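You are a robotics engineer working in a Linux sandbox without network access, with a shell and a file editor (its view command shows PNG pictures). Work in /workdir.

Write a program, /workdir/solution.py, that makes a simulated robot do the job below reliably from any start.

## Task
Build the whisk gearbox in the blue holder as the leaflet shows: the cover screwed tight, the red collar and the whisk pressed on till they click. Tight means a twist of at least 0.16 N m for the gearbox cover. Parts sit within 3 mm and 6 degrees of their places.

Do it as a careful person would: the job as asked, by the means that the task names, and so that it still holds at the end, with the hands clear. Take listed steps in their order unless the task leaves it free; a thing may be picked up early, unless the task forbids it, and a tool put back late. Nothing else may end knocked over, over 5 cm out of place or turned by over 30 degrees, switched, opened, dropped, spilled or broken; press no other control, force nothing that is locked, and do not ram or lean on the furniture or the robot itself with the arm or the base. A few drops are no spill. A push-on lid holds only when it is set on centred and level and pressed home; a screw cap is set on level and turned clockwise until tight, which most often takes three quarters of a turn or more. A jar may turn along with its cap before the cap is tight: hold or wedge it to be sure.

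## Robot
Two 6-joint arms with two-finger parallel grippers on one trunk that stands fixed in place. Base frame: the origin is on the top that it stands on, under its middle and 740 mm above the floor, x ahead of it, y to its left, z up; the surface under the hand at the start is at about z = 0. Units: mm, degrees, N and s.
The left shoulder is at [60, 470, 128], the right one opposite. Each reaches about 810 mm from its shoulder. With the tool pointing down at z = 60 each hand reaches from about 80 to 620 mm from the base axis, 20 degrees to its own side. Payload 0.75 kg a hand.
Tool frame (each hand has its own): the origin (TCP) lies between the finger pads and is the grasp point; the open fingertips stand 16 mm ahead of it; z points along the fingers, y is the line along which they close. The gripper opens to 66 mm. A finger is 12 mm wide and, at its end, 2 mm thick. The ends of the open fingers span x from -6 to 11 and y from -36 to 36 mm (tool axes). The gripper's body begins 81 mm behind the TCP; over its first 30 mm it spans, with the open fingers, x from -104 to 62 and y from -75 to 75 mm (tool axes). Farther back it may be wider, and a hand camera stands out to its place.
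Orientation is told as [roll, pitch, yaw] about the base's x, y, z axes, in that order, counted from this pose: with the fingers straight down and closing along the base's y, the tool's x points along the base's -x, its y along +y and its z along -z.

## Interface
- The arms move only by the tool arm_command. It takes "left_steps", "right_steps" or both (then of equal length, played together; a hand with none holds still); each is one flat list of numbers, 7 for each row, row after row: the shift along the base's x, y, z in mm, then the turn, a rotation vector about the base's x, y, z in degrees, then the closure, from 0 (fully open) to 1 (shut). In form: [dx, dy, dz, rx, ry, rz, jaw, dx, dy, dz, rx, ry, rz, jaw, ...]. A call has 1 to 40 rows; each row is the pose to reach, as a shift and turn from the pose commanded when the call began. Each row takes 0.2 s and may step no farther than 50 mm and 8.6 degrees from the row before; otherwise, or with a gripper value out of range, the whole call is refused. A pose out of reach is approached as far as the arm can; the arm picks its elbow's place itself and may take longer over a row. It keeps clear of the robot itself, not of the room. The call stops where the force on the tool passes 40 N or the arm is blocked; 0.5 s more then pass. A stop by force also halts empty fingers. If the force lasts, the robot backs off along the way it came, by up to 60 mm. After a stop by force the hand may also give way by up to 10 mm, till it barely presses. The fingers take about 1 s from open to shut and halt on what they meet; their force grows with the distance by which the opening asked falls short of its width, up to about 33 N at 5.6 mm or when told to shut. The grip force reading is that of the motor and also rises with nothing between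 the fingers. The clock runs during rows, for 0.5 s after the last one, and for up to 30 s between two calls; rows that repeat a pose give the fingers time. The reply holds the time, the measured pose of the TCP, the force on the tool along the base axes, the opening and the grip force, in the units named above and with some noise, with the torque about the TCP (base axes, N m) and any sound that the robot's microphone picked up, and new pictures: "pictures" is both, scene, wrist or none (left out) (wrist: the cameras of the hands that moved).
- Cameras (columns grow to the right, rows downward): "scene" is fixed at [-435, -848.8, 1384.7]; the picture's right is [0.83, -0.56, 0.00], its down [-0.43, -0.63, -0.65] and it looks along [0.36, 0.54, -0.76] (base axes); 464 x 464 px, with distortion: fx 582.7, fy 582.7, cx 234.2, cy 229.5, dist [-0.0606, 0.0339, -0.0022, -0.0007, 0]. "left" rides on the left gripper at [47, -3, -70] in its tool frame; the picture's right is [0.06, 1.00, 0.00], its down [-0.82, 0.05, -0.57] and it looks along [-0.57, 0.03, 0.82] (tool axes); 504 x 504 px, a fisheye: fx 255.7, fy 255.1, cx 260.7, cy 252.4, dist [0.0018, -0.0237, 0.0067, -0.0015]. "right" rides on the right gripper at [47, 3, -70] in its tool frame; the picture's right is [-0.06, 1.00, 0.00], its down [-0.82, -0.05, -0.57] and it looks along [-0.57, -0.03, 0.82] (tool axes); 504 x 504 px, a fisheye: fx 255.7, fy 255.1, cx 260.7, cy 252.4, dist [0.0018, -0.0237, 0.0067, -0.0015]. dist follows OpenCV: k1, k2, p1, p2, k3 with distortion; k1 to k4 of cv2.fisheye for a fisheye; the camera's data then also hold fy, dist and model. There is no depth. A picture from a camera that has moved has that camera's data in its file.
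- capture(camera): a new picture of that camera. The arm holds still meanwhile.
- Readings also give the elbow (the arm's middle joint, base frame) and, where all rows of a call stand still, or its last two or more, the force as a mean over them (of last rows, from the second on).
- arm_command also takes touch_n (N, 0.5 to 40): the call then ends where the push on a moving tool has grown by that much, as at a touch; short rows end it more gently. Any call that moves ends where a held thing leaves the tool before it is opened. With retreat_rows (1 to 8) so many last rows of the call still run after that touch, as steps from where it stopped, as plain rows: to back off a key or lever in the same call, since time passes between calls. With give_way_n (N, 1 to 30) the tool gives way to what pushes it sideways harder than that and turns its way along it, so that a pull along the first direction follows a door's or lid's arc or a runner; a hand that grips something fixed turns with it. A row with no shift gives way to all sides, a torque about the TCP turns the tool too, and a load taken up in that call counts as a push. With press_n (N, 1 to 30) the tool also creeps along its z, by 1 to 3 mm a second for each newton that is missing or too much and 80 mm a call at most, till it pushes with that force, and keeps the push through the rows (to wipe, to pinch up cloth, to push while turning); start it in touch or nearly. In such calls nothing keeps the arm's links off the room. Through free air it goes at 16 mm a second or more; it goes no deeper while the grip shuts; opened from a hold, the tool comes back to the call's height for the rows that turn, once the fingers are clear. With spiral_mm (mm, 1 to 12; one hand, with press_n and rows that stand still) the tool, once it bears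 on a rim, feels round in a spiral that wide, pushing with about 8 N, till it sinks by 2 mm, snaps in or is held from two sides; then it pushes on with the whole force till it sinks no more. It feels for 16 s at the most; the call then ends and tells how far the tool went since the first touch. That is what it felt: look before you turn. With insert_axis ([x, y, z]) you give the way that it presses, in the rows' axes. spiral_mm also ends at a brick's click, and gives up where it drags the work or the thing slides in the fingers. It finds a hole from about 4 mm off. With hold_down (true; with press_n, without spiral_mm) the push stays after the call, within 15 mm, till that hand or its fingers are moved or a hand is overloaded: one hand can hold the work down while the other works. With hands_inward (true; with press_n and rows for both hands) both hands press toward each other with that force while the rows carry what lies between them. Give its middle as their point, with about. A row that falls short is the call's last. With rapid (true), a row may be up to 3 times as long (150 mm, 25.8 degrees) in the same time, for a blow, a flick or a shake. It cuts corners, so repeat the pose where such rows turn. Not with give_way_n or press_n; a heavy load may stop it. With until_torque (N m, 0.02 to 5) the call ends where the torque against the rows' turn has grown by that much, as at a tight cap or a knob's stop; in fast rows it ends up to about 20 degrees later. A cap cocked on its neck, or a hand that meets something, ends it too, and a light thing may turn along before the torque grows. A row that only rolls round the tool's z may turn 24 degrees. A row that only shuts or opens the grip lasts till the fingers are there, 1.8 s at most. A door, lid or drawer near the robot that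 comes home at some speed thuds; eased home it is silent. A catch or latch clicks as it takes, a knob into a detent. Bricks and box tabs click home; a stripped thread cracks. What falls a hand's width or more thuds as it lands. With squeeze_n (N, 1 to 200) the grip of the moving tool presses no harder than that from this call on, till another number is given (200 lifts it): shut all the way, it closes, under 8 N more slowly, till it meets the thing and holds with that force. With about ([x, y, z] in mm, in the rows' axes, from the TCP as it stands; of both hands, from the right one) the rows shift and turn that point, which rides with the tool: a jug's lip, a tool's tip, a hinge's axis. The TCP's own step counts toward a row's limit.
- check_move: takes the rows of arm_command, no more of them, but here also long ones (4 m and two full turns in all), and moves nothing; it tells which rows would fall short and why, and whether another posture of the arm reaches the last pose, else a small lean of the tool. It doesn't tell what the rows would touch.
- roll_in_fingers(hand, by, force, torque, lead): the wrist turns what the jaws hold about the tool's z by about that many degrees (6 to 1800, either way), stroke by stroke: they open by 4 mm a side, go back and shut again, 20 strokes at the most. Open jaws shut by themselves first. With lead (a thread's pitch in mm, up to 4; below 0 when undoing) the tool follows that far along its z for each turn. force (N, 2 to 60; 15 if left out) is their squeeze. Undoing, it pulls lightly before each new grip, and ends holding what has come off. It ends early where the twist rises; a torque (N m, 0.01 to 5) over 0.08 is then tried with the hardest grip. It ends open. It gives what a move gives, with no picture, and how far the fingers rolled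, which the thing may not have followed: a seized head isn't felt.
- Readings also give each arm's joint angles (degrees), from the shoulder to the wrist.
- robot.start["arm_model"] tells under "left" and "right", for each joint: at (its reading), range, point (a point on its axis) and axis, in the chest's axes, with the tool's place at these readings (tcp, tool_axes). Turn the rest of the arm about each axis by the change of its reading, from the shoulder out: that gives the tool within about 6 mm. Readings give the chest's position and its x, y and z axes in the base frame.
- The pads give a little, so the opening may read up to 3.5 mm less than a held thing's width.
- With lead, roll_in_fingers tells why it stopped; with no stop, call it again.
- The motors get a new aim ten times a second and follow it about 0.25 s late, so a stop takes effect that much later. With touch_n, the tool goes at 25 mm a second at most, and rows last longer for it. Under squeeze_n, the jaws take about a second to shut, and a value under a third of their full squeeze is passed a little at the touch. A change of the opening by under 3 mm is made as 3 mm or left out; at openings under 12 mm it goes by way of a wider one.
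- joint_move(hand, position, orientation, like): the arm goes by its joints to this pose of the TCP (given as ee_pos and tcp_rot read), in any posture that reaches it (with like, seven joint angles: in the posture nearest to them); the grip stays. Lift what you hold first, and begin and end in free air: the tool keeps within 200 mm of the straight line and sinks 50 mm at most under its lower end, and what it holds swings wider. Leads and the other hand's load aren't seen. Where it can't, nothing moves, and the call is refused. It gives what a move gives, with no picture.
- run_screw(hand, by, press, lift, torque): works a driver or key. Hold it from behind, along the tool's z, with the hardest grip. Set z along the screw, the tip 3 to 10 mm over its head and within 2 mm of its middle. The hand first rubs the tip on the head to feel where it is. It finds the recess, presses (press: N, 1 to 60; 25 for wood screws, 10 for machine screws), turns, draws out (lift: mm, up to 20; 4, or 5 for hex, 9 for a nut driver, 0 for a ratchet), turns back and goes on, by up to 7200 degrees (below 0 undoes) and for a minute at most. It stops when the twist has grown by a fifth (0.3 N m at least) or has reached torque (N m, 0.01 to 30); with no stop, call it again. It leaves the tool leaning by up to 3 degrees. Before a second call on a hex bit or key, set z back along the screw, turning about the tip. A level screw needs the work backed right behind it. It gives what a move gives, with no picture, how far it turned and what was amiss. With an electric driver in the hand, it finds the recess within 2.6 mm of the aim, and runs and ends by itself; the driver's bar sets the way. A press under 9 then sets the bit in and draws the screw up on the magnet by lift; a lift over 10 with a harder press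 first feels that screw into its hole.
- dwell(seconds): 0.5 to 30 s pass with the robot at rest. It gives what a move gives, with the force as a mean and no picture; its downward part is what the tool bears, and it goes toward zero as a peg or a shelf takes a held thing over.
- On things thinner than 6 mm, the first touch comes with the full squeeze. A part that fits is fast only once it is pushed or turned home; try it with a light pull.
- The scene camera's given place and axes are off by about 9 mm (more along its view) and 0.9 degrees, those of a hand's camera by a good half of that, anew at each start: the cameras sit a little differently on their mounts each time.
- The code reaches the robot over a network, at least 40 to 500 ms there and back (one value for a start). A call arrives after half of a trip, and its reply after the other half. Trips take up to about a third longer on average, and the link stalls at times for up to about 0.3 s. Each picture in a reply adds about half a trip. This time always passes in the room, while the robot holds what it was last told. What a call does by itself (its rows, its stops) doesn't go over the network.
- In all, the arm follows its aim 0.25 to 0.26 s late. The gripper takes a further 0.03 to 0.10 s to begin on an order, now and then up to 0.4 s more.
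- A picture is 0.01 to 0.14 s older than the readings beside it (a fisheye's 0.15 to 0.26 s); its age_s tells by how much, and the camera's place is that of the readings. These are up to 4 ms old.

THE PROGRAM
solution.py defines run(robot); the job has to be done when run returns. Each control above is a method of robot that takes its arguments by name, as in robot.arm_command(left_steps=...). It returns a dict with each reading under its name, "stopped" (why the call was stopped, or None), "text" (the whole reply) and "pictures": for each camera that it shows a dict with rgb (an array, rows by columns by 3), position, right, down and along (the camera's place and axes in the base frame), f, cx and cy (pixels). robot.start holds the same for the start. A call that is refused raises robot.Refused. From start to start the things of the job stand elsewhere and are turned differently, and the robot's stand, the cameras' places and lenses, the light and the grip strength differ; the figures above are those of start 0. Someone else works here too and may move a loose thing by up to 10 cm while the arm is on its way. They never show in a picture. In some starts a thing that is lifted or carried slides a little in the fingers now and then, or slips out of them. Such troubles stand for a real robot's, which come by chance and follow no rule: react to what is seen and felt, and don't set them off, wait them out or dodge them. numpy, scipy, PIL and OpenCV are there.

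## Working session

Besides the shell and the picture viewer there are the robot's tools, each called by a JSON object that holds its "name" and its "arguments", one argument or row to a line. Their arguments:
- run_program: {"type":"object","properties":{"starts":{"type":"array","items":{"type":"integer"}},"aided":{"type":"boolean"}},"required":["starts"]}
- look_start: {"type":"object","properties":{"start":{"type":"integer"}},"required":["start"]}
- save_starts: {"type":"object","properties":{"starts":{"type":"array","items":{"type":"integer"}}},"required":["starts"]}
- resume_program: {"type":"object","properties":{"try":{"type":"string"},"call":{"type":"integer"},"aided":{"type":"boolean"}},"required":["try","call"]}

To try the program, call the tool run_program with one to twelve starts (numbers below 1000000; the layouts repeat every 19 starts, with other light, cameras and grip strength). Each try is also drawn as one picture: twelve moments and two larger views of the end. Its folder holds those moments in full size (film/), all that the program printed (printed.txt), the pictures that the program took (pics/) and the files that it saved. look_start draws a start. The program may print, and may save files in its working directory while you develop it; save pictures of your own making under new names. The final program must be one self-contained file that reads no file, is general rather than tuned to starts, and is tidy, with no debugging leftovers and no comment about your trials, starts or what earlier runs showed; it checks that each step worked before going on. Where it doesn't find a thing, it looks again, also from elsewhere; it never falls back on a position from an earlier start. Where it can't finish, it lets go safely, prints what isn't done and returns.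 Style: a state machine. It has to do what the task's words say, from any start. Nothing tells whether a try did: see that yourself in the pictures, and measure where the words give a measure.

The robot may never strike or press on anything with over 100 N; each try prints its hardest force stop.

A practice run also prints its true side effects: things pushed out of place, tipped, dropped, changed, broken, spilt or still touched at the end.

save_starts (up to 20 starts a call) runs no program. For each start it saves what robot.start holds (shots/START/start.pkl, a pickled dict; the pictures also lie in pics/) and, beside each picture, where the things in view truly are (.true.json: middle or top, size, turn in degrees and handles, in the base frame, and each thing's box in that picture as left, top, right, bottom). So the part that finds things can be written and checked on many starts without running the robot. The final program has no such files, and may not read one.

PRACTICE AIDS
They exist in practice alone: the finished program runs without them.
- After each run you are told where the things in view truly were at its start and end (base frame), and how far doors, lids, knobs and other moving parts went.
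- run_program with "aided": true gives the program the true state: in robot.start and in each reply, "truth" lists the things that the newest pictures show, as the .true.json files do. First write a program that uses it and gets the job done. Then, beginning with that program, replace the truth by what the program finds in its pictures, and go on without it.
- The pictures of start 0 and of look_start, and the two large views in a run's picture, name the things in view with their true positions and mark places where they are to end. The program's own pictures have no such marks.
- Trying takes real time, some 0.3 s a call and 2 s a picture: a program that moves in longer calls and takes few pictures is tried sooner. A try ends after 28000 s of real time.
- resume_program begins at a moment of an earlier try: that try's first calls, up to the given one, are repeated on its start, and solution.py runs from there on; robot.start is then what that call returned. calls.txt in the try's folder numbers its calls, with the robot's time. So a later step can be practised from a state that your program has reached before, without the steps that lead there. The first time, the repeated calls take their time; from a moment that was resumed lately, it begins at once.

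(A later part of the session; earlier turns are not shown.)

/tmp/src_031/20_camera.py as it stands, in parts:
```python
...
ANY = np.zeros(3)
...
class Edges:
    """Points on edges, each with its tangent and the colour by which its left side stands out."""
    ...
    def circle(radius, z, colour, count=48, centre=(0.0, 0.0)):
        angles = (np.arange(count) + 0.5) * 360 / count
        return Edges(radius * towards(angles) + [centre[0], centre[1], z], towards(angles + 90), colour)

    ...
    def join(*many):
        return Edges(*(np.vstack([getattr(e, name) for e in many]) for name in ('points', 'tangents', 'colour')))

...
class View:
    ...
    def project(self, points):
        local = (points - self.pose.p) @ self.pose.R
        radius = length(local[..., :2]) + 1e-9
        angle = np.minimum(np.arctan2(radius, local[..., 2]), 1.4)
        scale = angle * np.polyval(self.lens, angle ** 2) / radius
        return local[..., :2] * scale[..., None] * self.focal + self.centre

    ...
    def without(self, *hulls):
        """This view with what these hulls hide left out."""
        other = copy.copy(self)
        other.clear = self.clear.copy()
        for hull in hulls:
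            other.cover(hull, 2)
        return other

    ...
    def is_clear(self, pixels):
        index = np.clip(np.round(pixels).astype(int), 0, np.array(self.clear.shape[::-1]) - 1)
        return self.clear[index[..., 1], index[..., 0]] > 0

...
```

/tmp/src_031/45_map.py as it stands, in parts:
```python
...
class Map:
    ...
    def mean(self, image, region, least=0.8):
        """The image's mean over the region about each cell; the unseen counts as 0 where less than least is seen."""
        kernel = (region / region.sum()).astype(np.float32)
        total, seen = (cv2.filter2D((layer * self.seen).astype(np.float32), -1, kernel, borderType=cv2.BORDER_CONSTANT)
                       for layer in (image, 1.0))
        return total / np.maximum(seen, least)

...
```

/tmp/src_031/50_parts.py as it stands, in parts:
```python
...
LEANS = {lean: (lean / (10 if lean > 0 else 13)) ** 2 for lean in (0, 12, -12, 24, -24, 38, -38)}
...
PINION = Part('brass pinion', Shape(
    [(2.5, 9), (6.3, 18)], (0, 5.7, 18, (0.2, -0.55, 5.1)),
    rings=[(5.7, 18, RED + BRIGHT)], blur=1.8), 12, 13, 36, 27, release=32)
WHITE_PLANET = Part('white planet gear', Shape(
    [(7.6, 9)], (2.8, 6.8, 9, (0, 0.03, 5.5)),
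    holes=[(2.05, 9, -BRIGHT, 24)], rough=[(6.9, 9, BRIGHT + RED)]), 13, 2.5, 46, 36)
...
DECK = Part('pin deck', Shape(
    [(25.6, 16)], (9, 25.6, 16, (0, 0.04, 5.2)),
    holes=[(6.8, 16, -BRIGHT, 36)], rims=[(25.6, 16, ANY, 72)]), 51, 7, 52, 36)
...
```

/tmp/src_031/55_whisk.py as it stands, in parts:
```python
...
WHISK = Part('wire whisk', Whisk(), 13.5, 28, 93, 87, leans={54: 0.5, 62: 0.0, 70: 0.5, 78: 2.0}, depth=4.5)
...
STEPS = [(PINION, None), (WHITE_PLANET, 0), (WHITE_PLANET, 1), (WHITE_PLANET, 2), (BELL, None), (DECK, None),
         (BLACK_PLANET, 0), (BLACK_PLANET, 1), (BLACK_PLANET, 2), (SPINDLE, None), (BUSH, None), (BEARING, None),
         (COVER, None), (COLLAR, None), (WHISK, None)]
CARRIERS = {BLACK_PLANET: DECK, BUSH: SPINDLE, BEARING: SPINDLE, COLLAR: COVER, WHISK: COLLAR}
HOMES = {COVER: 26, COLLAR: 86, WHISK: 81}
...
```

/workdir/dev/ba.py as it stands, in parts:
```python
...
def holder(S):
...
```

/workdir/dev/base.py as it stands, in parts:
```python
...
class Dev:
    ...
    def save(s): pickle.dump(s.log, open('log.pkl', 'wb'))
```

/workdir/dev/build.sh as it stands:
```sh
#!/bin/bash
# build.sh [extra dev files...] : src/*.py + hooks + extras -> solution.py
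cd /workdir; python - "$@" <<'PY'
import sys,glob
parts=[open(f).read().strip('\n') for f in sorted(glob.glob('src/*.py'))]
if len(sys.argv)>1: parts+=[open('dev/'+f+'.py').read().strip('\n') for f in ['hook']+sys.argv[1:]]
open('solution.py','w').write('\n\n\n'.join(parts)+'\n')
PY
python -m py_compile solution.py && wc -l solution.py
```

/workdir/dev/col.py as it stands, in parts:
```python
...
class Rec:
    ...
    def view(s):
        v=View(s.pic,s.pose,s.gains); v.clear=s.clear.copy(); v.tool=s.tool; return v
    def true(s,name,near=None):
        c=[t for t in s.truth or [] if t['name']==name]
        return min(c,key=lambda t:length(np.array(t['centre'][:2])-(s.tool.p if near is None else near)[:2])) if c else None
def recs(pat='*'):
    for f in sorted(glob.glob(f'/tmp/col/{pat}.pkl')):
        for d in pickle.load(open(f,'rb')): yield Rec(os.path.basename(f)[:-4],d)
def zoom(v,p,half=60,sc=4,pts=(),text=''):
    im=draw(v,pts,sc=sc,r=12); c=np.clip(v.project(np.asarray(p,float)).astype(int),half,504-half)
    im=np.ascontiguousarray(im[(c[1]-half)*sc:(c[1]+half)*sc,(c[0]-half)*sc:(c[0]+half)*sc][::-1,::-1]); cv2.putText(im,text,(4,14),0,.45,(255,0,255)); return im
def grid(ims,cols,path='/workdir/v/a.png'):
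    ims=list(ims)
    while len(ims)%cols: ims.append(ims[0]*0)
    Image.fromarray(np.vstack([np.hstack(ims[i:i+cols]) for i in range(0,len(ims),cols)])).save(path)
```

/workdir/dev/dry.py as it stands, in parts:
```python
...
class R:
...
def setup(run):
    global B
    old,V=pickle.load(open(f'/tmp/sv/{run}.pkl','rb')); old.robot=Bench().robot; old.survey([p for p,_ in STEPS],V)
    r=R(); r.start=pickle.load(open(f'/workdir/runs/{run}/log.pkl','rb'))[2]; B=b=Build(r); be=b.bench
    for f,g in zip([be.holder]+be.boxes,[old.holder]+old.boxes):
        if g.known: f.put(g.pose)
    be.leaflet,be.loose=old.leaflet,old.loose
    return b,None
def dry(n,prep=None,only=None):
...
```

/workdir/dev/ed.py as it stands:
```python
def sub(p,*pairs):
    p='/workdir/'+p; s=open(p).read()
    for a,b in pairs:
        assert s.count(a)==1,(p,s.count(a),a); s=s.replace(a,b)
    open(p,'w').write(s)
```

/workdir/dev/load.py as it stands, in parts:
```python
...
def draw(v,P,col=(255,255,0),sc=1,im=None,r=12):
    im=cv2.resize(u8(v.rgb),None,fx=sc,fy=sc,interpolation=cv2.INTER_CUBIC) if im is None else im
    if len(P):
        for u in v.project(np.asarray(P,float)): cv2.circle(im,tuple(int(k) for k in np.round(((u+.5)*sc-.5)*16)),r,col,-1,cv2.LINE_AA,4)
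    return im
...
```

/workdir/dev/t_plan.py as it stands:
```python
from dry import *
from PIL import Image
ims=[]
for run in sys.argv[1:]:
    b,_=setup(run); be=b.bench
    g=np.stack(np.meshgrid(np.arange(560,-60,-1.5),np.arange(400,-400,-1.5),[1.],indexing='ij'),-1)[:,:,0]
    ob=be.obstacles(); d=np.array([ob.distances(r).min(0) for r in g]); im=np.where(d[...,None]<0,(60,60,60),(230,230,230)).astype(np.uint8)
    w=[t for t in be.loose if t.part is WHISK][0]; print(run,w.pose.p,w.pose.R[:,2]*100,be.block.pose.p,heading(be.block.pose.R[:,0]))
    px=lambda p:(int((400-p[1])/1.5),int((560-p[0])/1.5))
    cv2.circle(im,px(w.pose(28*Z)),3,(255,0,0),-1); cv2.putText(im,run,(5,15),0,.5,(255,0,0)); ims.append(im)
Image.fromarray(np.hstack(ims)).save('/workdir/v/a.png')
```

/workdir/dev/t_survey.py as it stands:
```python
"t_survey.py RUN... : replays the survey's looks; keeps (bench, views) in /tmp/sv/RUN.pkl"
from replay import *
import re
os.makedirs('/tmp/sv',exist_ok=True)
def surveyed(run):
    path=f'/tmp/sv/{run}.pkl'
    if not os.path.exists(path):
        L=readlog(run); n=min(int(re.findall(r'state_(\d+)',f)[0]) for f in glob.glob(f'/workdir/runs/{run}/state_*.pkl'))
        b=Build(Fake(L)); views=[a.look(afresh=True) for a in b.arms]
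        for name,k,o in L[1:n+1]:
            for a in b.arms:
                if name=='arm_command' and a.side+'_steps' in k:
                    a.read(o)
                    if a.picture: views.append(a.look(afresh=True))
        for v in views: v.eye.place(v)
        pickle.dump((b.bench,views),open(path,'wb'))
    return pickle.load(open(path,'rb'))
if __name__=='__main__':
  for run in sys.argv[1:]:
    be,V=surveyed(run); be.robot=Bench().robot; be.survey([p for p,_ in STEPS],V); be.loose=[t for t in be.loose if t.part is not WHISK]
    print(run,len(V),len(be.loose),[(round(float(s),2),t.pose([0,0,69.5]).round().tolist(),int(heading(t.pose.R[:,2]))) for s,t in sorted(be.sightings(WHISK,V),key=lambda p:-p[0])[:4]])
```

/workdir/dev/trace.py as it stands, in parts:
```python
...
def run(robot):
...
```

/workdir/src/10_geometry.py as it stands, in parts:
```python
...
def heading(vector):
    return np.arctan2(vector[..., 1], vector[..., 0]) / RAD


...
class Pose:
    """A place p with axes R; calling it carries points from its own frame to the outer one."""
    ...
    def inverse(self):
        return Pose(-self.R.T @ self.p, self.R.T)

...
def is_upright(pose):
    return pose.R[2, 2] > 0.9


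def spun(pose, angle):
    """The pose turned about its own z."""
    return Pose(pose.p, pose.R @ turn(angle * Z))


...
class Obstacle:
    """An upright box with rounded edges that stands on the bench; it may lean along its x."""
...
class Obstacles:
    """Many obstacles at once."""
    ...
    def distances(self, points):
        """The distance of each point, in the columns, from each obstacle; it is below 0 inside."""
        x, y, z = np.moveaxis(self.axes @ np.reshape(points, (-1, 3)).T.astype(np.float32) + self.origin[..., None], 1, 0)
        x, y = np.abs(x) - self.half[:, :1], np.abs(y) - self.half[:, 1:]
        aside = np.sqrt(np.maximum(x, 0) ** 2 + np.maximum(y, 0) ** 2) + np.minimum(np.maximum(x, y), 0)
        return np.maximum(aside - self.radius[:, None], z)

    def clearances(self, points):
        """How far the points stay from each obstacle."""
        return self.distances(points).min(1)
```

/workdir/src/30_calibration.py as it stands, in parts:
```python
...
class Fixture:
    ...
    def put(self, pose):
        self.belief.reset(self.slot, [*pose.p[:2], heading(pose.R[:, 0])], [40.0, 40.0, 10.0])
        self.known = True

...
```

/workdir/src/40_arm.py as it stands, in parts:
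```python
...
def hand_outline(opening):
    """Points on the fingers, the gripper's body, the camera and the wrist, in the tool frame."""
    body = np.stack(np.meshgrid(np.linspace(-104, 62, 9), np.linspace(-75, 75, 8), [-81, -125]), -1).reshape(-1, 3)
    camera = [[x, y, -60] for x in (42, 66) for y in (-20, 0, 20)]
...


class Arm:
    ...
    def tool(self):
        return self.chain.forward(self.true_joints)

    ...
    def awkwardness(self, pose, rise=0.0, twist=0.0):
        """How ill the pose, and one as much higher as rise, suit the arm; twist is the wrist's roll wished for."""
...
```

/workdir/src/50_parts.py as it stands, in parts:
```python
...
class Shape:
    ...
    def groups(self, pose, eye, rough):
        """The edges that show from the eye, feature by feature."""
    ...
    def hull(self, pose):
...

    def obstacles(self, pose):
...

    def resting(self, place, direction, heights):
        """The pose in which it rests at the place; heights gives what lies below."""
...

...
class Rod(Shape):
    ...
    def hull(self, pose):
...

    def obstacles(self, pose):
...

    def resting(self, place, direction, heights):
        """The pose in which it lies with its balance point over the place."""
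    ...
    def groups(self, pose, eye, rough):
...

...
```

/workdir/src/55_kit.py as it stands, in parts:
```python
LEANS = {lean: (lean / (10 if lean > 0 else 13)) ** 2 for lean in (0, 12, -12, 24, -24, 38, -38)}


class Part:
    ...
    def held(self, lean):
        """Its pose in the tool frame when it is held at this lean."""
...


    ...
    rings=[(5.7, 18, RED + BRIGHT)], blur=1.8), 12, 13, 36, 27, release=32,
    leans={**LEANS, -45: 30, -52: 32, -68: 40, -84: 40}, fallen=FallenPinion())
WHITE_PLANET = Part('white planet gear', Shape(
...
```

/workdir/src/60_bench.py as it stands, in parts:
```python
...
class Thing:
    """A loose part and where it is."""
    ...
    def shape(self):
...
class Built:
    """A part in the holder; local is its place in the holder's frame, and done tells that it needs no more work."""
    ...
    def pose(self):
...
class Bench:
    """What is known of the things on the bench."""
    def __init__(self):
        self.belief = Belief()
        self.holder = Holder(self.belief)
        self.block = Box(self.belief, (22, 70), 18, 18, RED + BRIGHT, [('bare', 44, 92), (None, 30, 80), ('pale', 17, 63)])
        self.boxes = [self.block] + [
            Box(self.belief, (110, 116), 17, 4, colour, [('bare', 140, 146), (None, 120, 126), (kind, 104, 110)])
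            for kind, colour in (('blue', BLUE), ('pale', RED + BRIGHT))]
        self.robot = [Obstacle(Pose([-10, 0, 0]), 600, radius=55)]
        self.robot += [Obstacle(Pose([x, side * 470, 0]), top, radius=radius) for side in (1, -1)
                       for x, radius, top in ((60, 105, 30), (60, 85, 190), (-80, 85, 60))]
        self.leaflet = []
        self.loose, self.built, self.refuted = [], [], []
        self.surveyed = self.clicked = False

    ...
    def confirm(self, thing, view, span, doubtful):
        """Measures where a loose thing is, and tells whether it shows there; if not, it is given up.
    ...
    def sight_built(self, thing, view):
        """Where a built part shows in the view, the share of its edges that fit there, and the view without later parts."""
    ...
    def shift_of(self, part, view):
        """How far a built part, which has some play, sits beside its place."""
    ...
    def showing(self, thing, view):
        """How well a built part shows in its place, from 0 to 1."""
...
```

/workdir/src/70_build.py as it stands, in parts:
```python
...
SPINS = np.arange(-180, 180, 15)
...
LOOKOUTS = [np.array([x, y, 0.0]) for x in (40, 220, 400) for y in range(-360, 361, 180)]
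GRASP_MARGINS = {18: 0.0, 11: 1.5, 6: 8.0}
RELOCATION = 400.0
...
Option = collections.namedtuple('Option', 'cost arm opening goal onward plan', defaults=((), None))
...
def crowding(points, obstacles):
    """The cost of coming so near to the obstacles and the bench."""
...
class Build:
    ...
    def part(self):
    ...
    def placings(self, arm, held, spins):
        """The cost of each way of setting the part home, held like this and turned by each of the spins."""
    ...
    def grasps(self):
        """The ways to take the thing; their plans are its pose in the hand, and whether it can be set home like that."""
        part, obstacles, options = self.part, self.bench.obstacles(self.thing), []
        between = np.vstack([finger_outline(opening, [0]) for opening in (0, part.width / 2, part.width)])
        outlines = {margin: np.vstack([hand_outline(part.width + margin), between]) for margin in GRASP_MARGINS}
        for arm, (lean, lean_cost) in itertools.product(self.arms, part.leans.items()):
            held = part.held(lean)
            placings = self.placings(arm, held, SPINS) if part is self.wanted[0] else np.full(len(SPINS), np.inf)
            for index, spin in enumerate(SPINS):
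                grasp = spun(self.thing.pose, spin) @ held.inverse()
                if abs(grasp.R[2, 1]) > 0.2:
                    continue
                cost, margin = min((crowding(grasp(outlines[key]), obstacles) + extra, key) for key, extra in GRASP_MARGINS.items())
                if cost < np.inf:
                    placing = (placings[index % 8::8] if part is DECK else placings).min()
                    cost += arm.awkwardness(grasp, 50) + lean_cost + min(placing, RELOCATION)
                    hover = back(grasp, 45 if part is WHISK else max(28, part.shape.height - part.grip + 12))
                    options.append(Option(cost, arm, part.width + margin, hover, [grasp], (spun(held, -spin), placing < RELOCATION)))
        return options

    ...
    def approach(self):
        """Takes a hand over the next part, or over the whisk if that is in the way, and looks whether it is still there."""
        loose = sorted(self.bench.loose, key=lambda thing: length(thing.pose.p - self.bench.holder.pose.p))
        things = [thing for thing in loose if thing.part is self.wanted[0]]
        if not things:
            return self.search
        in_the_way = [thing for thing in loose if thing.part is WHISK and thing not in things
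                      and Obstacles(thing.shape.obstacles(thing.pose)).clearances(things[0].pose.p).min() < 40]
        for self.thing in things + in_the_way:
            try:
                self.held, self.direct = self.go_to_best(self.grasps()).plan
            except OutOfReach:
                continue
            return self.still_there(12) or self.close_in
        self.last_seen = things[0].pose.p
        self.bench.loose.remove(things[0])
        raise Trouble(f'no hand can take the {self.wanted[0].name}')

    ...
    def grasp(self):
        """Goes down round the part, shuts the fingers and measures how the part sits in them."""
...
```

```bash
cd /workdir; cat > /tmp/t3.py <<'E'
import sys; sys.path.insert(0,'/workdir/dev')
from dry import *
np.set_printoptions(precision=1)
b,_=setup('031_start2'); be=b.bench; w=[t for t in be.loose if t.part is WHISK][0]; ob=be.obstacles(w)
print(be.block.pose.inverse()(w.pose([[0,0,0],[0,0,28],[0,0,55]])))
for depth in (4.5,2.5):
  WHISK.depth=depth
  for lean in (62,78):
    for spin in (180,172,165,157,150,-165,0,8,15,23,-8,-15,-23):
        g=spun(w.pose,spin)@WHISK.held(lean).inverse()
        if g.R[2,2]>0: continue
        print(depth,lean,spin,[(round(float(ob.clearances(g(hand_outline(13.5+m))).min()),1),round(g(hand_outline(13.5+m))[:,2].min(),1)) for m in (11,6)])
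E
python /tmp/t3.py | sed 's/np.float64//g'
```

```text
[[-37.3 -34.    4.5]
 [-39.3  -6.4   8.8]
 [-41.2  20.2  12.9]]
4.5 62 0 [(-2.4, (2.5)), (-0.4, (2.5))]
4.5 62 8 [(-3.3, (0.5)), (-2.0, (0.8))]
4.5 62 15 [(-5.3, (-1.1)), (-3.2, (-0.4))]
4.5 62 23 [(-6.3, (-2.7)), (-5.3, (-1.7))]
4.5 62 -8 [(-1.1, (0.5)), (0.4, (0.8))]
4.5 62 -15 [(-0.4, (-1.1)), (2.0, (-0.4))]
4.5 62 -23 [(0.9, (-2.7)), (3.0, (-1.7))]
4.5 78 0 [(-2.2, (3.6)), (-0.3, (3.6))]
4.5 78 8 [(-3.8, (1.6)), (-1.4, (2.0))]
4.5 78 15 [(-4.5, (0.0)), (-3.3, (0.6))]
4.5 78 23 [(-6.9, (-1.7)), (-5.3, (-0.7))]
4.5 78 -8 [(-0.4, (1.6)), (1.0, (2.0))]
4.5 78 -15 [(0.6, (0.0)), (2.4, (0.6))]
4.5 78 -23 [(1.7, (-1.7)), (4.0, (-0.7))]
2.5 62 0 [(-1.4, (4.3)), (-0.4, (4.3))]
2.5 62 8 [(-3.5, (2.4)), (-1.0, (2.7))]
2.5 62 15 [(-3.7, (0.7)), (-2.8, (1.4))]
2.5 62 23 [(-6.2, (-1.0)), (-3.9, (0.0))]
2.5 62 -8 [(-0.8, (2.4)), (1.7, (2.7))]
2.5 62 -15 [(0.7, (0.7)), (2.5, (1.4))]
2.5 62 -23 [(1.6, (-1.0)), (3.7, (0.0))]
2.5 78 0 [(-1.1, (5.6)), (0.3, (5.6))]
2.5 78 8 [(-3.0, (3.6)), (-1.5, (3.9))]
2.5 78 15 [(-4.8, (1.9)), (-2.3, (2.6))]
2.5 78 23 [(-5.4, (0.2)), (-4.5, (1.2))]
2.5 78 -8 [(-0.1, (3.6)), (2.0, (3.9))]
2.5 78 -15 [(1.1, (1.9)), (3.5, (2.6))]
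2.5 78 -23 [(2.5, (0.2)), (4.8, (1.2))]
```

```bash
cd /workdir; python - <<'E'
import sys; sys.path.insert(0,'/workdir/dev')
from ed import sub
sub('src/70_build.py',
("                if abs(grasp.R[2, 1]) > 0.2:\n","                if abs(grasp.R[2, 1]) > 0.3:\n"),
("cost += arm.awkwardness(grasp, 50) + lean_cost + min(placing, RELOCATION)","cost += arm.awkwardness(grasp, 50) + lean_cost + (grasp.R[2, 1] / 0.1) ** 2 + min(placing, RELOCATION)"),
('''        in_the_way = [thing for thing in loose if thing.part is WHISK and thing not in things
                      and Obstacles(thing.shape.obstacles(thing.pose)).clearances(things[0].pose.p).min() < 40]
        for self.thing in things + in_the_way:
''','''        whisks = [thing for thing in loose if thing.part is WHISK and thing not in things]
        towering = [thing for thing in whisks if is_upright(thing.pose)]
        near = [thing for thing in whisks if Obstacles(thing.shape.obstacles(thing.pose)).clearances(things[0].pose.p).min() < 40]
        for self.thing in towering + things + near:
'''))
E
cat > /tmp/t3.py <<'E'
import sys; sys.path.insert(0,'/workdir/dev')
from dry import *
import dry as D
np.set_printoptions(precision=1)
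b,_=setup('031_start4'); be=b.bench; be.loose=[t for t in be.loose if t.part is not WHISK]
b.thing=[t for t in be.loose if t.part is PINION][0]; print(b.thing.pose.p,be.holder.pose.p,heading(be.holder.pose.R[:,0]))
for arm in b.arms:
  for lean in PINION.leans:
    held=PINION.held(lean); pl=b.placings(arm,held,SPINS); ob=be.obstacles(b.thing)
    g=[spun(b.thing.pose,s)@held.inverse() for s in SPINS]
    print(arm.side,lean,pl.min().round(),min(crowding(x(hand_outline(23)),ob)+arm.awkwardness(x,50) for x in g))
be.built=[Built(p,be.holder,Pose(q+p.seat*Z)) for p,q in STEPS[:2]]
for k in (2,3):
  be.built=[Built(p,be.holder,Pose(q+p.seat*Z)) for p,q in STEPS[:k]]
  b.thing=[t for t in be.loose if t.part is WHITE_PLANET][0]
  for arm in b.arms:
    print(k,arm.side,{lean:(b.placings(arm,WHITE_PLANET.held(lean),SPINS).min().round()) for lean in LEANS})
E
python /tmp/t3.py | sed 's/np.float64//g';  grep -h "carry      white\|approach   white\|land       white" runs/031_start4/out.txt | cut -c1-170; cd dev; python t_plan.py 031_start4
```

```text
[217.2 -61.1   0. ] [144.7   6.    0. ] -0.8644896604846155
left 0 inf 92.587797365664
left 12 536.0 1455.4983656105346
left -12 330.0 inf
left 24 55.0 inf
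left -24 51.0 inf
left 38 28.0 inf
left -38 25.0 inf
left -45 19.0 inf
left -52 15.0 inf
left -68 inf inf
left -84 inf inf
right 0 inf 91.94112904864926
right 12 inf 64.64801996469055
right -12 331.0 inf
right 24 55.0 inf
right -24 51.0 inf
right 38 28.0 inf
right -38 25.0 inf
right -45 19.0 inf
right -52 15.0 inf
right -68 inf inf
right -84 inf inf
2 left {0: (inf), 12: (inf), -12: (inf), 24: (inf), -24: (68.0), 38: (62.0), -38: (169.0)}
2 right {0: (inf), 12: (inf), -12: (inf), 24: (28.0), -24: (59.0), 38: (45.0), -38: (170.0)}
3 left {0: (inf), 12: (inf), -12: (inf), 24: (57.0), -24: (94.0), 38: (64.0), -38: (1324.0)}
3 right {0: (inf), 12: (inf), -12: (inf), 24: (inf), -24: (inf), 38: (inf), -38: (inf)}
  47 t 129.9 approach   white planet l op 31.0 F[ 0.3 -0.7  3.4] at[183.8 172.1   4. ] lean12 presence0.99 TRUE[184, 174, 9] z4 tilt0 yaw-98 
  53 t 142.9 carry      white planet l op 12.0 F[ 0.9 -1.4  3.8] miss[ 0.   0.7 14.9] held[ 2.3 -0.1 17.8] tilt0.6  TRUE[162, 12, 66] z61 tilt0 yaw-8 
  71 t 170.5 land       white planet l op 11.7 F[-0.5  1.6 10.4] miss[ 0.6 -0.7 -9.9] held[ 2.4 -0.  17.5] tilt0.2  TRUE[163, 9, 42] z36 tilt7 yaw0 
  76 t 184.0 approach   white planet l op 30.8 F[ 1.4 -1.1  1.6] at[193.2 235.9   4. ] lean38 presence0.97 TRUE[193, 238, 9] z4 tilt0 yaw-98 
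  81 t 194.6 carry      white planet l op 11.8 F[0.6 1.6 2.4] miss[ 0.5  0.7 16.3] held[ 7.  -0.1 20.9] tilt0.6  TRUE[144, 23, 68] z64 tilt1 yaw-109 
  85 t 202.0 land       white planet l op 11.7 F[ 1.4 -4.4  6.3] miss[ -0.8  -1.4 -10.8] held[ 6.8 -0.1 21.1] tilt0.4  TRUE[144, 22, 41] z36 tilt0 yaw-108 
  90 t 216.1 approach   white planet l op 30.8 F[-0.9  0.2  4.6] at[203.4 300.1   4. ] lean24 presence0.99 TRUE[202, 303, 9] z4 tilt0 yaw-98 
  95 t 229.2 carry      white planet l op 12.4 F[0.5 0.2 3.7] miss[ 0.3  0.6 13.6] held[ 4.9 -0.  19.8] tilt0.6  TRUE[144, 1, 65] z61 tilt1 yaw172 
  98 t 235.6 land       white planet l op 12.4 F[ 1.2 -3.7 10.2] miss[ -0.8  -1.8 -11.1] held[ 5.  -0.  19.7] tilt0.6  TRUE[144, -1, 40] z36 tilt0 yaw172 
031_start4 [213. -62.  28.] [95. 30. -7.] [245. -23.   0.] 1.135625630176118
```

View /workdir/v/a.png

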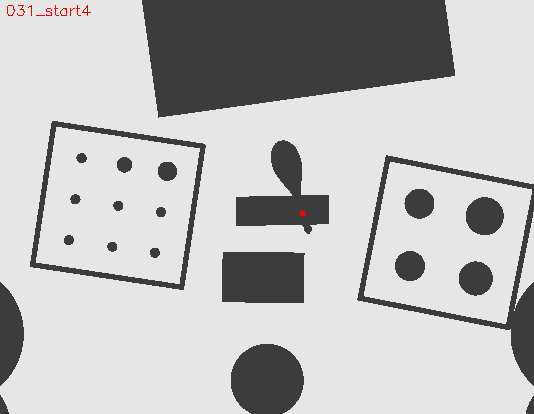

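```bash
cd /workdir; cat > /tmp/t2.py <<'E'
import sys; sys.path.insert(0,'/workdir/dev')
from t_survey import *
from PIL import Image
be,V=surveyed('031_start4'); ims=[]
P=np.vstack([Edges.circle(55,z,ANY,24,(-10,0)).points for z in (0,60,128,200)])
vs=sorted(V,key=lambda v:-v.is_clear(v.project(P)).mean())[:3]
for v in vs: ims.append(draw(v,P,sc=1,r=16)[::-1,::-1])
s=np.array(Image.open('/workdir/shots/4/pics/000_scene.png').convert('RGB').resize((504,504)))
Image.fromarray(np.hstack(ims+[s])).save('/workdir/v/a.png')
E
python /tmp/t2.py
```

```text
(no output)
```

View /workdir/v/a.png

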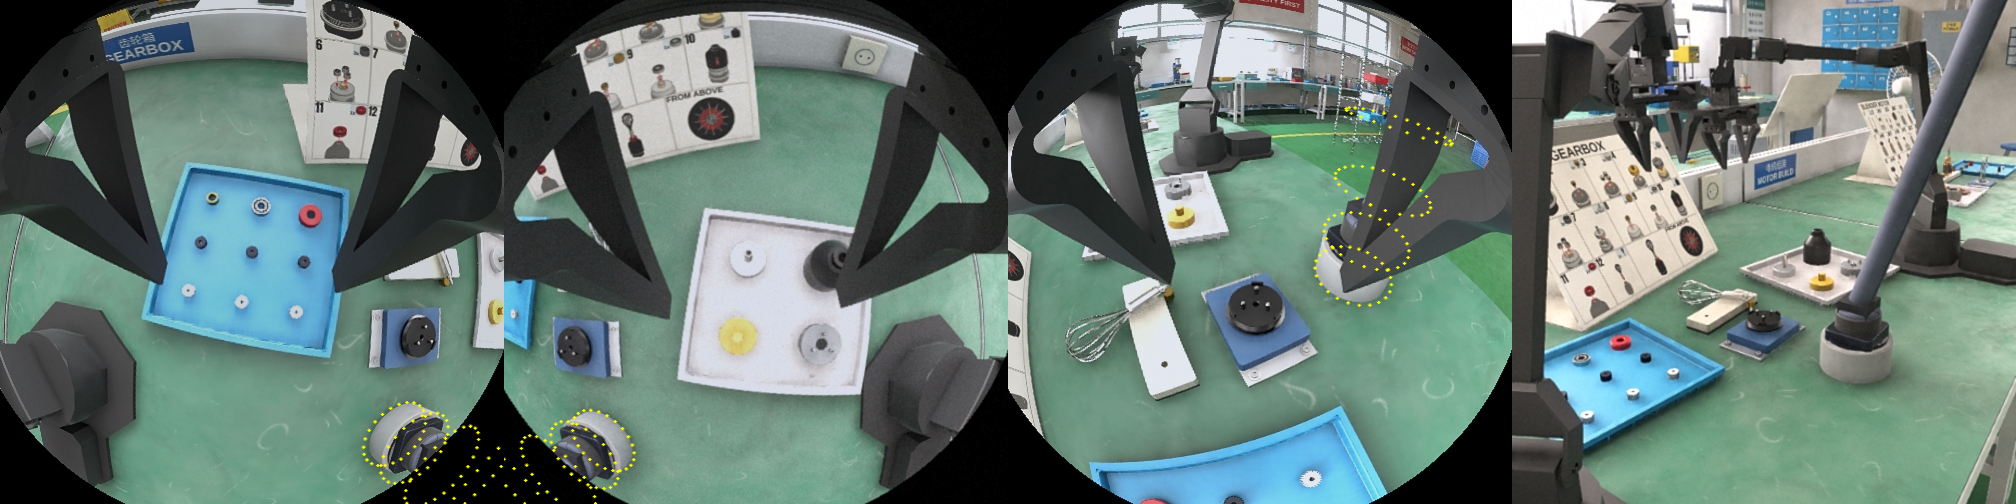

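```bash
cd /workdir; python - <<'E'
import sys; sys.path.insert(0,'/workdir/dev')
from ed import sub
sub('src/60_bench.py',('''        self.robot = [Obstacle(Pose([-10, 0, 0]), 600, radius=55)]
''','''        self.robot = [Obstacle(Pose([-10, 0, 0]), top, radius=radius) for radius, top in ((55, 65), (45, 120), (28, 600))]
'''))
E
cd dev; (python dry.py 031_start4 031_start2 ) > /tmp/o1 2>&1 & cd /workdir/dev; python dry.py 031_start11 031_start3; wait; cat /tmp/o1
```

```text
The gearbox is built.
031_start11  wiwh:l404/54° put_down:l16/27° brpi:l38/38° whpl:l17/12° whpl:l20/12° whpl:l19/12° yebe:r7 pide:r6 blpl:l22/12° blpl:l23/12° blpl:l23/12° spge:r9 brbu:l24/12° spbe:l7 geco:r4 reach_cover:l7/0° noco:l9 reach_top:l0/0° wiwh:l14/11° carry:l4/70° reach_top:l1/12° | j4 [32, 48] 38s
The gearbox is built.
031_start3  brpi:r43/38° whpl:l18 whpl:l20/12° whpl:l20/12° yebe:r7 pide:r6 blpl:l23 blpl:l24/12° blpl:l24/12° spge:r10 brbu:l24/12° spbe:l7 geco:r4 reach_cover:l7/0° noco:l10 reach_top:l0/0° wiwh:l20/19° carry:l4/62° reach_top:l1/12° | j4 [32, 29] 38s
Trouble: the brass pinion had to be set down and taken anew
The gearbox is built.
031_start4  wiwh:r410/16° put_down:r6/3° brpi:r468/12°/m11[put_down: the brass pinion had to be set down and taken anew] brpi:r44/38° whpl:l18/12° whpl:l74/24° whpl:l44/24° yebe:r12/12° pide:r11/12° blpl:l22/12° blpl:r71/38° blpl:l48/24° spge:r15/12° brbu:l25/12° spbe:l10/12° geco:r8/12° reach_cover:l14/24° noco:l13/12° reach_top:l4/24° wiwh:r11/11° carry:r4/70° reach_top:r5/24° | j4 [34, 29] 43s
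Trouble: no hand can take the wire whisk
031_start2  brpi:r45/38° whpl:l18/12° whpl:l20/12° whpl:l19/12° yebe:r7 pide:r6 blpl:l22/12° blpl:l24/12° blpl:l23/12° spge:r10 brbu:l24/12° spbe:l7 geco:r4 reach_cover:l7/0° noco:l9 reach_top:l0/0°[approach: no hand can take the wire whisk] wiwh:l0/m4SEARCH wire whisk | j4 [33, 47] 36s
```

```bash
cd /workdir; cat > /tmp/t3.py <<'E'
import sys; sys.path.insert(0,'/workdir/dev')
from dry import *
np.set_printoptions(precision=1)
b,_=setup('031_start2'); be=b.bench; w=[t for t in be.loose if t.part is WHISK][0]; be.loose=[w]; ob=be.obstacles(w)
be.built=[Built(p,be.holder,Pose(q+HOMES.get(p,p.seat)*Z)) for p,q in STEPS[:14]]; b.thing=w
print(be.block.pose.inverse()(w.pose([[0,0,0],[0,0,28],[0,0,55]])))
print([(round(o.cost),o.arm.side,o.opening,o.plan[1]) for o in b.grasps()])
ob=be.obstacles(w)
for lean in (62,70,78,90):
    for spin in (0,-15):
        g=spun(w.pose,spin)@WHISK.held(lean).inverse(); P=g(hand_outline(19.5)); c=ob.clearances(P)
        print(lean,spin,np.sort(c)[:3],P[:,2].min().round(1),hand_outline(19.5)[ob.distances(P)[c.argmin()].argmin()])
E
python /tmp/t3.py | sed 's/np.float64//g'
```

```text
[[-37.3 -34.    4.5]
 [-39.3  -6.4   8.8]
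 [-41.2  20.2  12.9]]
[]
62 0 [-0.4 18.1 18.5] 2.5 [ -7.  -18.8   0. ]
62 -15 [-2.4  0.5  1.7] -0.4 [ 41.2  75.  -81. ]
70 0 [-0.5 17.5 17.9] 3.0 [ -7.  -18.8   0. ]
70 -15 [-4.1 -3.7 -0.8] 0.0 [ 20.5  75.  -81. ]
78 0 [-0.3 17.2 17.6] 3.6 [ 11.3 -17.1   4. ]
78 -15 [-1.9 -1.5  1.3] 0.6 [ -0.2  75.  -81. ]
90 0 [-0.4 17.7 18.6] 3.1 [ 11.3 -17.1   4. ]
90 -15 [-2.  -1.6  1.2] 0.2 [-21.  75. -81.]
```

```bash
cd /workdir; python - <<'E'
import sys; sys.path.insert(0,'/workdir/dev')
from ed import sub
sub('src/70_build.py',
("GRASP_MARGINS = {18: 0.0, 11: 1.5, 6: 8.0}","ROLLS = np.add.outer([0, 180], [0, -5, 5, -10, 10, -16, 16]).ravel()\nGRASP_MARGINS = {18: 0.0, 11: 1.5, 6: 8.0, 2: 120.0}"),
('''            for index, spin in enumerate(SPINS):
                grasp = spun(self.thing.pose, spin) @ held.inverse()
                if abs(grasp.R[2, 1]) > 0.3:
                    continue
''','''            for index, spin in enumerate(SPINS if is_upright(self.thing.pose) else ROLLS):
                grasp = spun(self.thing.pose, spin) @ held.inverse()
'''),
("options.append(Option(cost, arm, part.width + margin, hover, [grasp], (spun(held, -spin), placing < RELOCATION)))",
 "plan = spun(held, -spin), placing < RELOCATION\n                    options.append(Option(cost, arm, part.width + max(margin, 6), hover, [grasp], plan))"))
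E
cd dev; (python dry.py 031_start2 ) > /tmp/o1 2>&1 & cd /workdir/dev; cat > /tmp/t3.py <<'E'
import sys; sys.path.insert(0,'/workdir/dev')
from dry import *
for place,d in (((79,-66,0),d) for d in (0,60,120,180,240,300)):
    def prep(b):
        b.bench.loose=[t for t in b.bench.loose if t.part is not WHISK]
        t=[t for t in b.bench.loose if t.part is PINION][0]; t.pose=PINION.fallen.resting(np.array(place,float),d,b.bench.heights)
    dry('031_start11',prep,1)
E
python /tmp/t3.py; wait; cat /tmp/o1
```

```text
031_start11  brpi:l57/52° | j4 [92, 84] 2s
031_start11  brpi:l81/52°/m6 | j4 [37, 84] 2s
Trouble: no hand can take the brass pinion
The gearbox is built.
031_start2  brpi:r45/38° whpl:l18/12° whpl:l20/12° whpl:l19/12° yebe:r7 pide:r6 blpl:l22/12° blpl:l24/12° blpl:l23/12° spge:r10 brbu:l24/12° spbe:l7 geco:r4 reach_cover:l7/0° noco:l9 reach_top:l0/0° wiwh:r61/10°/m6 carry:r4/78° reach_top:r2/12° | j4 [33, 47] 41sTraceback (most recent call last):
  File "/tmp/t3.py", line 7, in <module>
    dry('031_start11',prep,1)
    ~~~^^^^^^^^^^^^^^^^^^^^^^
  File "/workdir/dev/dry.py", line 57, in dry
    if name=='approach' and b.thing: out.append(f' {b.part.name[:2]}{b.part.name.split()[1][:2]}:{b.arm.side[0]}{b.cost:.0f}'+(f'/{lean:.0f}°' if lean>5 else '')+(f'/m{b.op-b.part.width:.0f}' if b.op-b.part.width<18 else ''))
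                                                                                                                 ^^^^^^
AttributeError: 'Build' object has no attribute 'cost'
```

```bash
cd /workdir; python - <<'E'
import sys; sys.path.insert(0,'/workdir/dev')
from ed import sub
sub('src/70_build.py',("[0, -5, 5, -10, 10, -16, 16]","[0, -5, 5, -10, 10, -18, 18, -28, 28]"))
sub('src/55_kit.py',("leans={**LEANS, -45: 30, -52: 32, -68: 40, -84: 40}","leans={**LEANS, -45: 30, -52: 32, -68: 40, -90: 40, -112: 45, -130: 50}"))
sub('dev/dry.py',("if name=='approach' and b.thing:","if name=='approach' and hasattr(b,'cost'):"))
E
cat > /tmp/t3.py <<'E'
import sys; sys.path.insert(0,'/workdir/dev')
from dry import *
for place,d in (((79,-66,0),d) for d in (90,120,150,180,210,240,270,300)):
    def prep(b):
        b.bench.loose=[t for t in b.bench.loose if t.part is not WHISK]
        t=[t for t in b.bench.loose if t.part is PINION][0]; t.pose=PINION.fallen.resting(np.array(place,float),d,b.bench.heights)
    dry('031_start11',prep,1)
E
python /tmp/t3.py | grep -v ^Trouble
```

```text
031_start11  brpi:r530/28°/m6[put_down: the brass pinion had to be set down and taken anew] brpi:r87/38° | j4 [84, 37] 6s
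031_start11  brpi:r518/28°/m6[put_down: the brass pinion had to be set down and taken anew] brpi:l443[put_down: the brass pinion had to be set down and taken anew] brpi:l442[put_down: the brass pinion had to be set down and taken anew] | j4 [54, 52] 9s
031_start11  brpi:r468/24°/m11[put_down: the brass pinion had to be set down and taken anew] brpi:l443[put_down: the brass pinion had to be set down and taken anew] brpi:l443[put_down: the brass pinion had to be set down and taken anew] | j4 [54, 60] 8s
031_start11  brpi:r467/24°/m11[put_down: the brass pinion had to be set down and taken anew] brpi:l443[put_down: the brass pinion had to be set down and taken anew] brpi:l442[put_down: the brass pinion had to be set down and taken anew] | j4 [54, 51] 9s
031_start11  brpi:r516/28°/m6[put_down: the brass pinion had to be set down and taken anew] brpi:l443[put_down: the brass pinion had to be set down and taken anew] brpi:l444[put_down: the brass pinion had to be set down and taken anew] | j4 [54, 61] 8s
031_start11  brpi:r525/28°/m6[put_down: the brass pinion had to be set down and taken anew] brpi:r87/38° | j4 [84, 37] 5s
031_start11  brpi:r526/28°/m6[put_down: the brass pinion had to be set down and taken anew] brpi:r87/38° | j4 [84, 37] 5s
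031_start11  brpi:r52/52° | j4 [84, 38] 2s
```

```bash
cd /workdir; python - <<'E'
import sys; sys.path.insert(0,'/workdir/dev')
from ed import sub
sub('src/70_build.py',('''            if cost < np.inf:
                options.append(Option(cost + arm.awkwardness(hand, 50), arm, 0, hand + 20 * Z, [hand], spun(pose, spin)))
''','''            if cost < np.inf and thing.shape is self.part.fallen:
                anew = pose @ self.part.held(RIGHTING_LEAN).inverse()
                cost += min(RELOCATION, crowding(anew(outline), obstacles) + min(either.awkwardness(anew, 50) for either in self.arms))
            if cost < np.inf:
                options.append(Option(cost + arm.awkwardness(hand, 50), arm, 0, hand + 20 * Z, [hand], spun(pose, spin)))
'''))
sub('src/55_kit.py',("leans={**LEANS, -45: 30, -52: 32,","leans={**LEANS, -45: 30, RIGHTING_LEAN: 32,"),
("38, -38)}\n","38, -38)}\nRIGHTING_LEAN = -52\n"))
E
cat > /tmp/t4.py <<'E'
import sys; sys.path.insert(0,'/workdir/dev')
from load import *
p=PINION.fallen.resting(np.zeros(3),0,lambda x:np.zeros(np.shape(x)[:-1]))
for s in (0,180): print(s,(spun(p,s)@PINION.held(-52).inverse()).R[:,2])
E
python /tmp/t4.py
```

```text
0 [-0.62  0.    0.79]
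180 [-0.62 -0.   -0.79]
```

```bash
cd /workdir; sed -i 's/anew = pose @ self.part.held(RIGHTING_LEAN)/anew = spun(pose, 180) @ self.part.held(RIGHTING_LEAN)/' src/70_build.py; python /tmp/t3.py | grep -v ^Trouble | cut -c1-150
dev/build.sh trace y1
```

```text
031_start11  brpi:r530/28°/m6[put_down: the brass pinion had to be set down and taken anew] brpi:r87/38° | j4 [84, 37] 6s
031_start11  brpi:r518/28°/m6[put_down: the brass pinion had to be set down and taken anew] brpi:l54/52° | j4 [35, 48] 5s
031_start11  brpi:r468/24°/m11[put_down: the brass pinion had to be set down and taken anew] brpi:l54/52° | j4 [35, 48] 5s
031_start11  brpi:r467/24°/m11[put_down: the brass pinion had to be set down and taken anew] brpi:l54/52° | j4 [35, 48] 5s
031_start11  brpi:r516/28°/m6[put_down: the brass pinion had to be set down and taken anew] brpi:l54/52° | j4 [35, 48] 5s
031_start11  brpi:r525/28°/m6[put_down: the brass pinion had to be set down and taken anew] brpi:r87/38° | j4 [84, 37] 5s
031_start11  brpi:r526/28°/m6[put_down: the brass pinion had to be set down and taken anew] brpi:r87/38° | j4 [84, 37] 5s
031_start11  brpi:r52/52° | j4 [84, 38] 2s
2031 solution.py
```

```bash
cd /workdir/dev; cat > t_vis.py <<'E'
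from col import *
import collections
np.set_printoptions(precision=1)
S=collections.defaultdict(list)
for r in recs(sys.argv[1]):
    if r.part is None: continue
    be=Bench(); be.holder.put(r.holder)
    be.built=[Built(p,be.holder,Pose(q+(HOMES.get(p,p.seat) if k<r.step-(r.state=='release') else p.seat)*Z)) for k,(p,q) in enumerate(STEPS[:r.step])]
    for t in be.built: t.done=True
    if r.state=='release' and r.part is not WHISK:
        be.built[-1].done=r.part not in HOMES; v=r.view(); S['showing '+r.part.name].append(round(be.showing(be.built[-1],v),2))
    if r.state=='aim' and r.part in CARRIERS and len(S['shift '+r.part.name])<14:
        v=r.view(); S['shift '+r.part.name].append(tuple(be.shift_of(CARRIERS[r.part],v.without(v.tool(r.part.shape.hull(r.held))))[:2].round(1).tolist()))
    if r.state in('approach','grasp') and r.part in (PINION,DECK) and r.held is None and r.opening>20:
        t=Thing(r.part,r.thing); be.loose=[t]; be.heights=lambda p,z=r.thing.p[2]:np.zeros(np.shape(p)[:-1])+z
        ok=be.confirm(t,r.view(),12 if r.state=='approach' else 4,True); S['confirm '+r.part.name].append((r.run[9:],r.n,int(ok),'up' if is_upright(t.pose) else round(heading(t.pose.R[:,2]))))
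for k,v in S.items(): print(k,*v)
E
python t_vis.py '031*' | sed 's/np.float64//g' | cut -c1-900
```

```text
confirm brass pinion ('1', 22, 1, 'up') ('1', 23, 1, 'up') ('11', 23, 0, 'up') ('11', 27, 1, -120) ('11', 28, 1, -120) ('11', 38, 1, -120) ('11', 39, 1, -120) ('11', 49, 1, -120) ('11', 50, 1, -120) ('11', 60, 1, -120) ('11', 61, 1, -120) ('11', 71, 1, -120) ('11', 72, 1, -120) ('11', 82, 1, -120) ('11', 83, 1, -120) ('11', 93, 1, -120) ('11', 94, 1, -120) ('11', 105, 1, -120) ('11', 106, 1, -120) ('11', 116, 1, -120) ('11', 117, 1, -120) ('17', 24, 1, 'up') ('17', 25, 1, 'up') ('2', 22, 1, 'up') ('2', 23, 1, 'up') ('3', 22, 1, 'up') ('3', 23, 1, 'up') ('4', 22, 1, 'up') ('4', 23, 1, 'up')
showing brass pinion 0.62 0.8 0.87 0.86 0.09
showing white planet gear 0.93 0.96 0.9 0.91 0.82 0.91 0.96 0.96 0.97 0.87 0.88 0.88 0.99 0.97 0.96
showing yellow bell gear 0.96 0.97 0.96 0.9 0.99
confirm pin deck ('1', 108, 1, 'up') ('17', 102, 1, 'up') ('2', 113, 1, 'up') ('3', 102, 1, 'up') ('4', 124, 1, 'up') ('4', 163, 1, 'up')
showing pin deck 0.99 0.98 0.97 0.98 0.99
shift black planet gear (0.2, 0.5) (0.1, 0.4) (-0.0, 1.0) (0.4, 1.1) (0.4, -0.6) (0.2, -0.6) (0.7, 0.6) (0.5, 0.5) (-0.2, -1.5) (0.6, -1.4) (-0.3, 0.2) (-0.3, 0.3) (0.1, -1.8) (-0.2, -1.9)
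showing black planet gear 0.84 0.83 0.87 0.77 0.78 0.76 0.79 0.75 0.7 0.81 0.66 0.74
showing spindle gear 0.98 0.99 0.98 0.99
shift brass bush (1.0, 1.7) (1.1, 1.7) (1.1, 1.6) (1.1, 1.7) (1.4, 0.3) (1.4, 0.3) (1.5, -0.2) (1.6, -0.3) (1.6, -0.4) (1.6, -0.3) (1.3, -1.0) (1.4, -0.9) (1.5, -1.6) (1.6, -1.5)
showing brass bush 0.66 0.54 0.38 0.58
shift spindle bearing (0.6, -0.1) (0.5, -0.1) (-1.6, 1.0) (-1.5, 1.3) (2.2, 0.3) (2.2, 0.3) (1.1, -0.6) (1.2, -0.6)
showing spindle bearing 0.64 0.63 0.47 0.5
showing gearbox cover 0.9 0.93 0.92 0.75
showing nose collar 0.97 0.91 0.73 0.95
shift wire whisk (0.0, 0.0) (0.0, 0.0) (0.0, 0.0) (0.0, 0.0) (0.0, 0.0) (0.0, 0.0) (0.0, 0.0) (0.0, 0.0) (0.0, 0.0) (0.2, -0.1) (0.2, -0.1) (-0.6, 0.2) (-0.3, 0.1) (-0.7, 0.2)
```

```bash
cd /workdir/dev; cat > /tmp/t5.py <<'E'
import sys; sys.path.insert(0,'/workdir/dev')
from col import *
ims=[]
for r in recs('031*'):
    if r.state=='release' and r.part in (PINION,):
        be=Bench(); be.holder.put(r.holder); t=Built(PINION,be.holder,Pose(27*Z)); be.built=[t]; v=r.view()
        pose,fit,_=be.sight_built(t,v); print(r.run,r.n,r.true('brass pinion'),pose.p-t.pose.p,fit)
        ims.append(zoom(v,t.pose(18*Z),50,4,Edges.join(*PINION.shape.groups(pose,v.pose.p,True)).points,r.run))
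grid(ims,5)
E
python /tmp/t5.py | cut -c1-250
```

```text
031_start1 37 {'name': 'brass pinion', 'centre': [200.0, -40.0, 36.0], 'size': [12.0, 12.0, 18.0], 'yaw': -139.0, 'tilt': 0, 'foot_top_z': [27.0, 45.0]} [ 0.2  -0.5   0.03] 0.3541666666666667
031_start17 38 {'name': 'brass pinion', 'centre': [150.0, 110.0, 36.0], 'size': [12.0, 12.0, 18.0], 'yaw': -139.0, 'tilt': 0, 'foot_top_z': [27.0, 45.0]} [0.09 0.07 0.04] 0.7708333333333334
031_start2 37 {'name': 'brass pinion', 'centre': [250.0, 9.0, 36.0], 'size': [12.0, 12.0, 18.0], 'yaw': -143.0, 'tilt': 0, 'foot_top_z': [27.0, 45.0]} [ 0.01 -0.5   0.05] 0.5625
031_start3 39 {'name': 'brass pinion', 'centre': [250.0, 10.0, 36.0], 'size': [12.0, 12.0, 18.0], 'yaw': 126.0, 'tilt': 0, 'foot_top_z': [27.0, 45.0]} [0.08 0.02 0.06] 0.7083333333333334
031_start4 43 {'name': 'brass pinion', 'centre': [225.0, -57.0, 9.0], 'size': [12.0, 12.0, 18.0], 'yaw': 141.0, 'tilt': 0, 'foot_top_z': [0.0, 18.0]} [-1.72 -0.34 -0.  ] 0.1875
```

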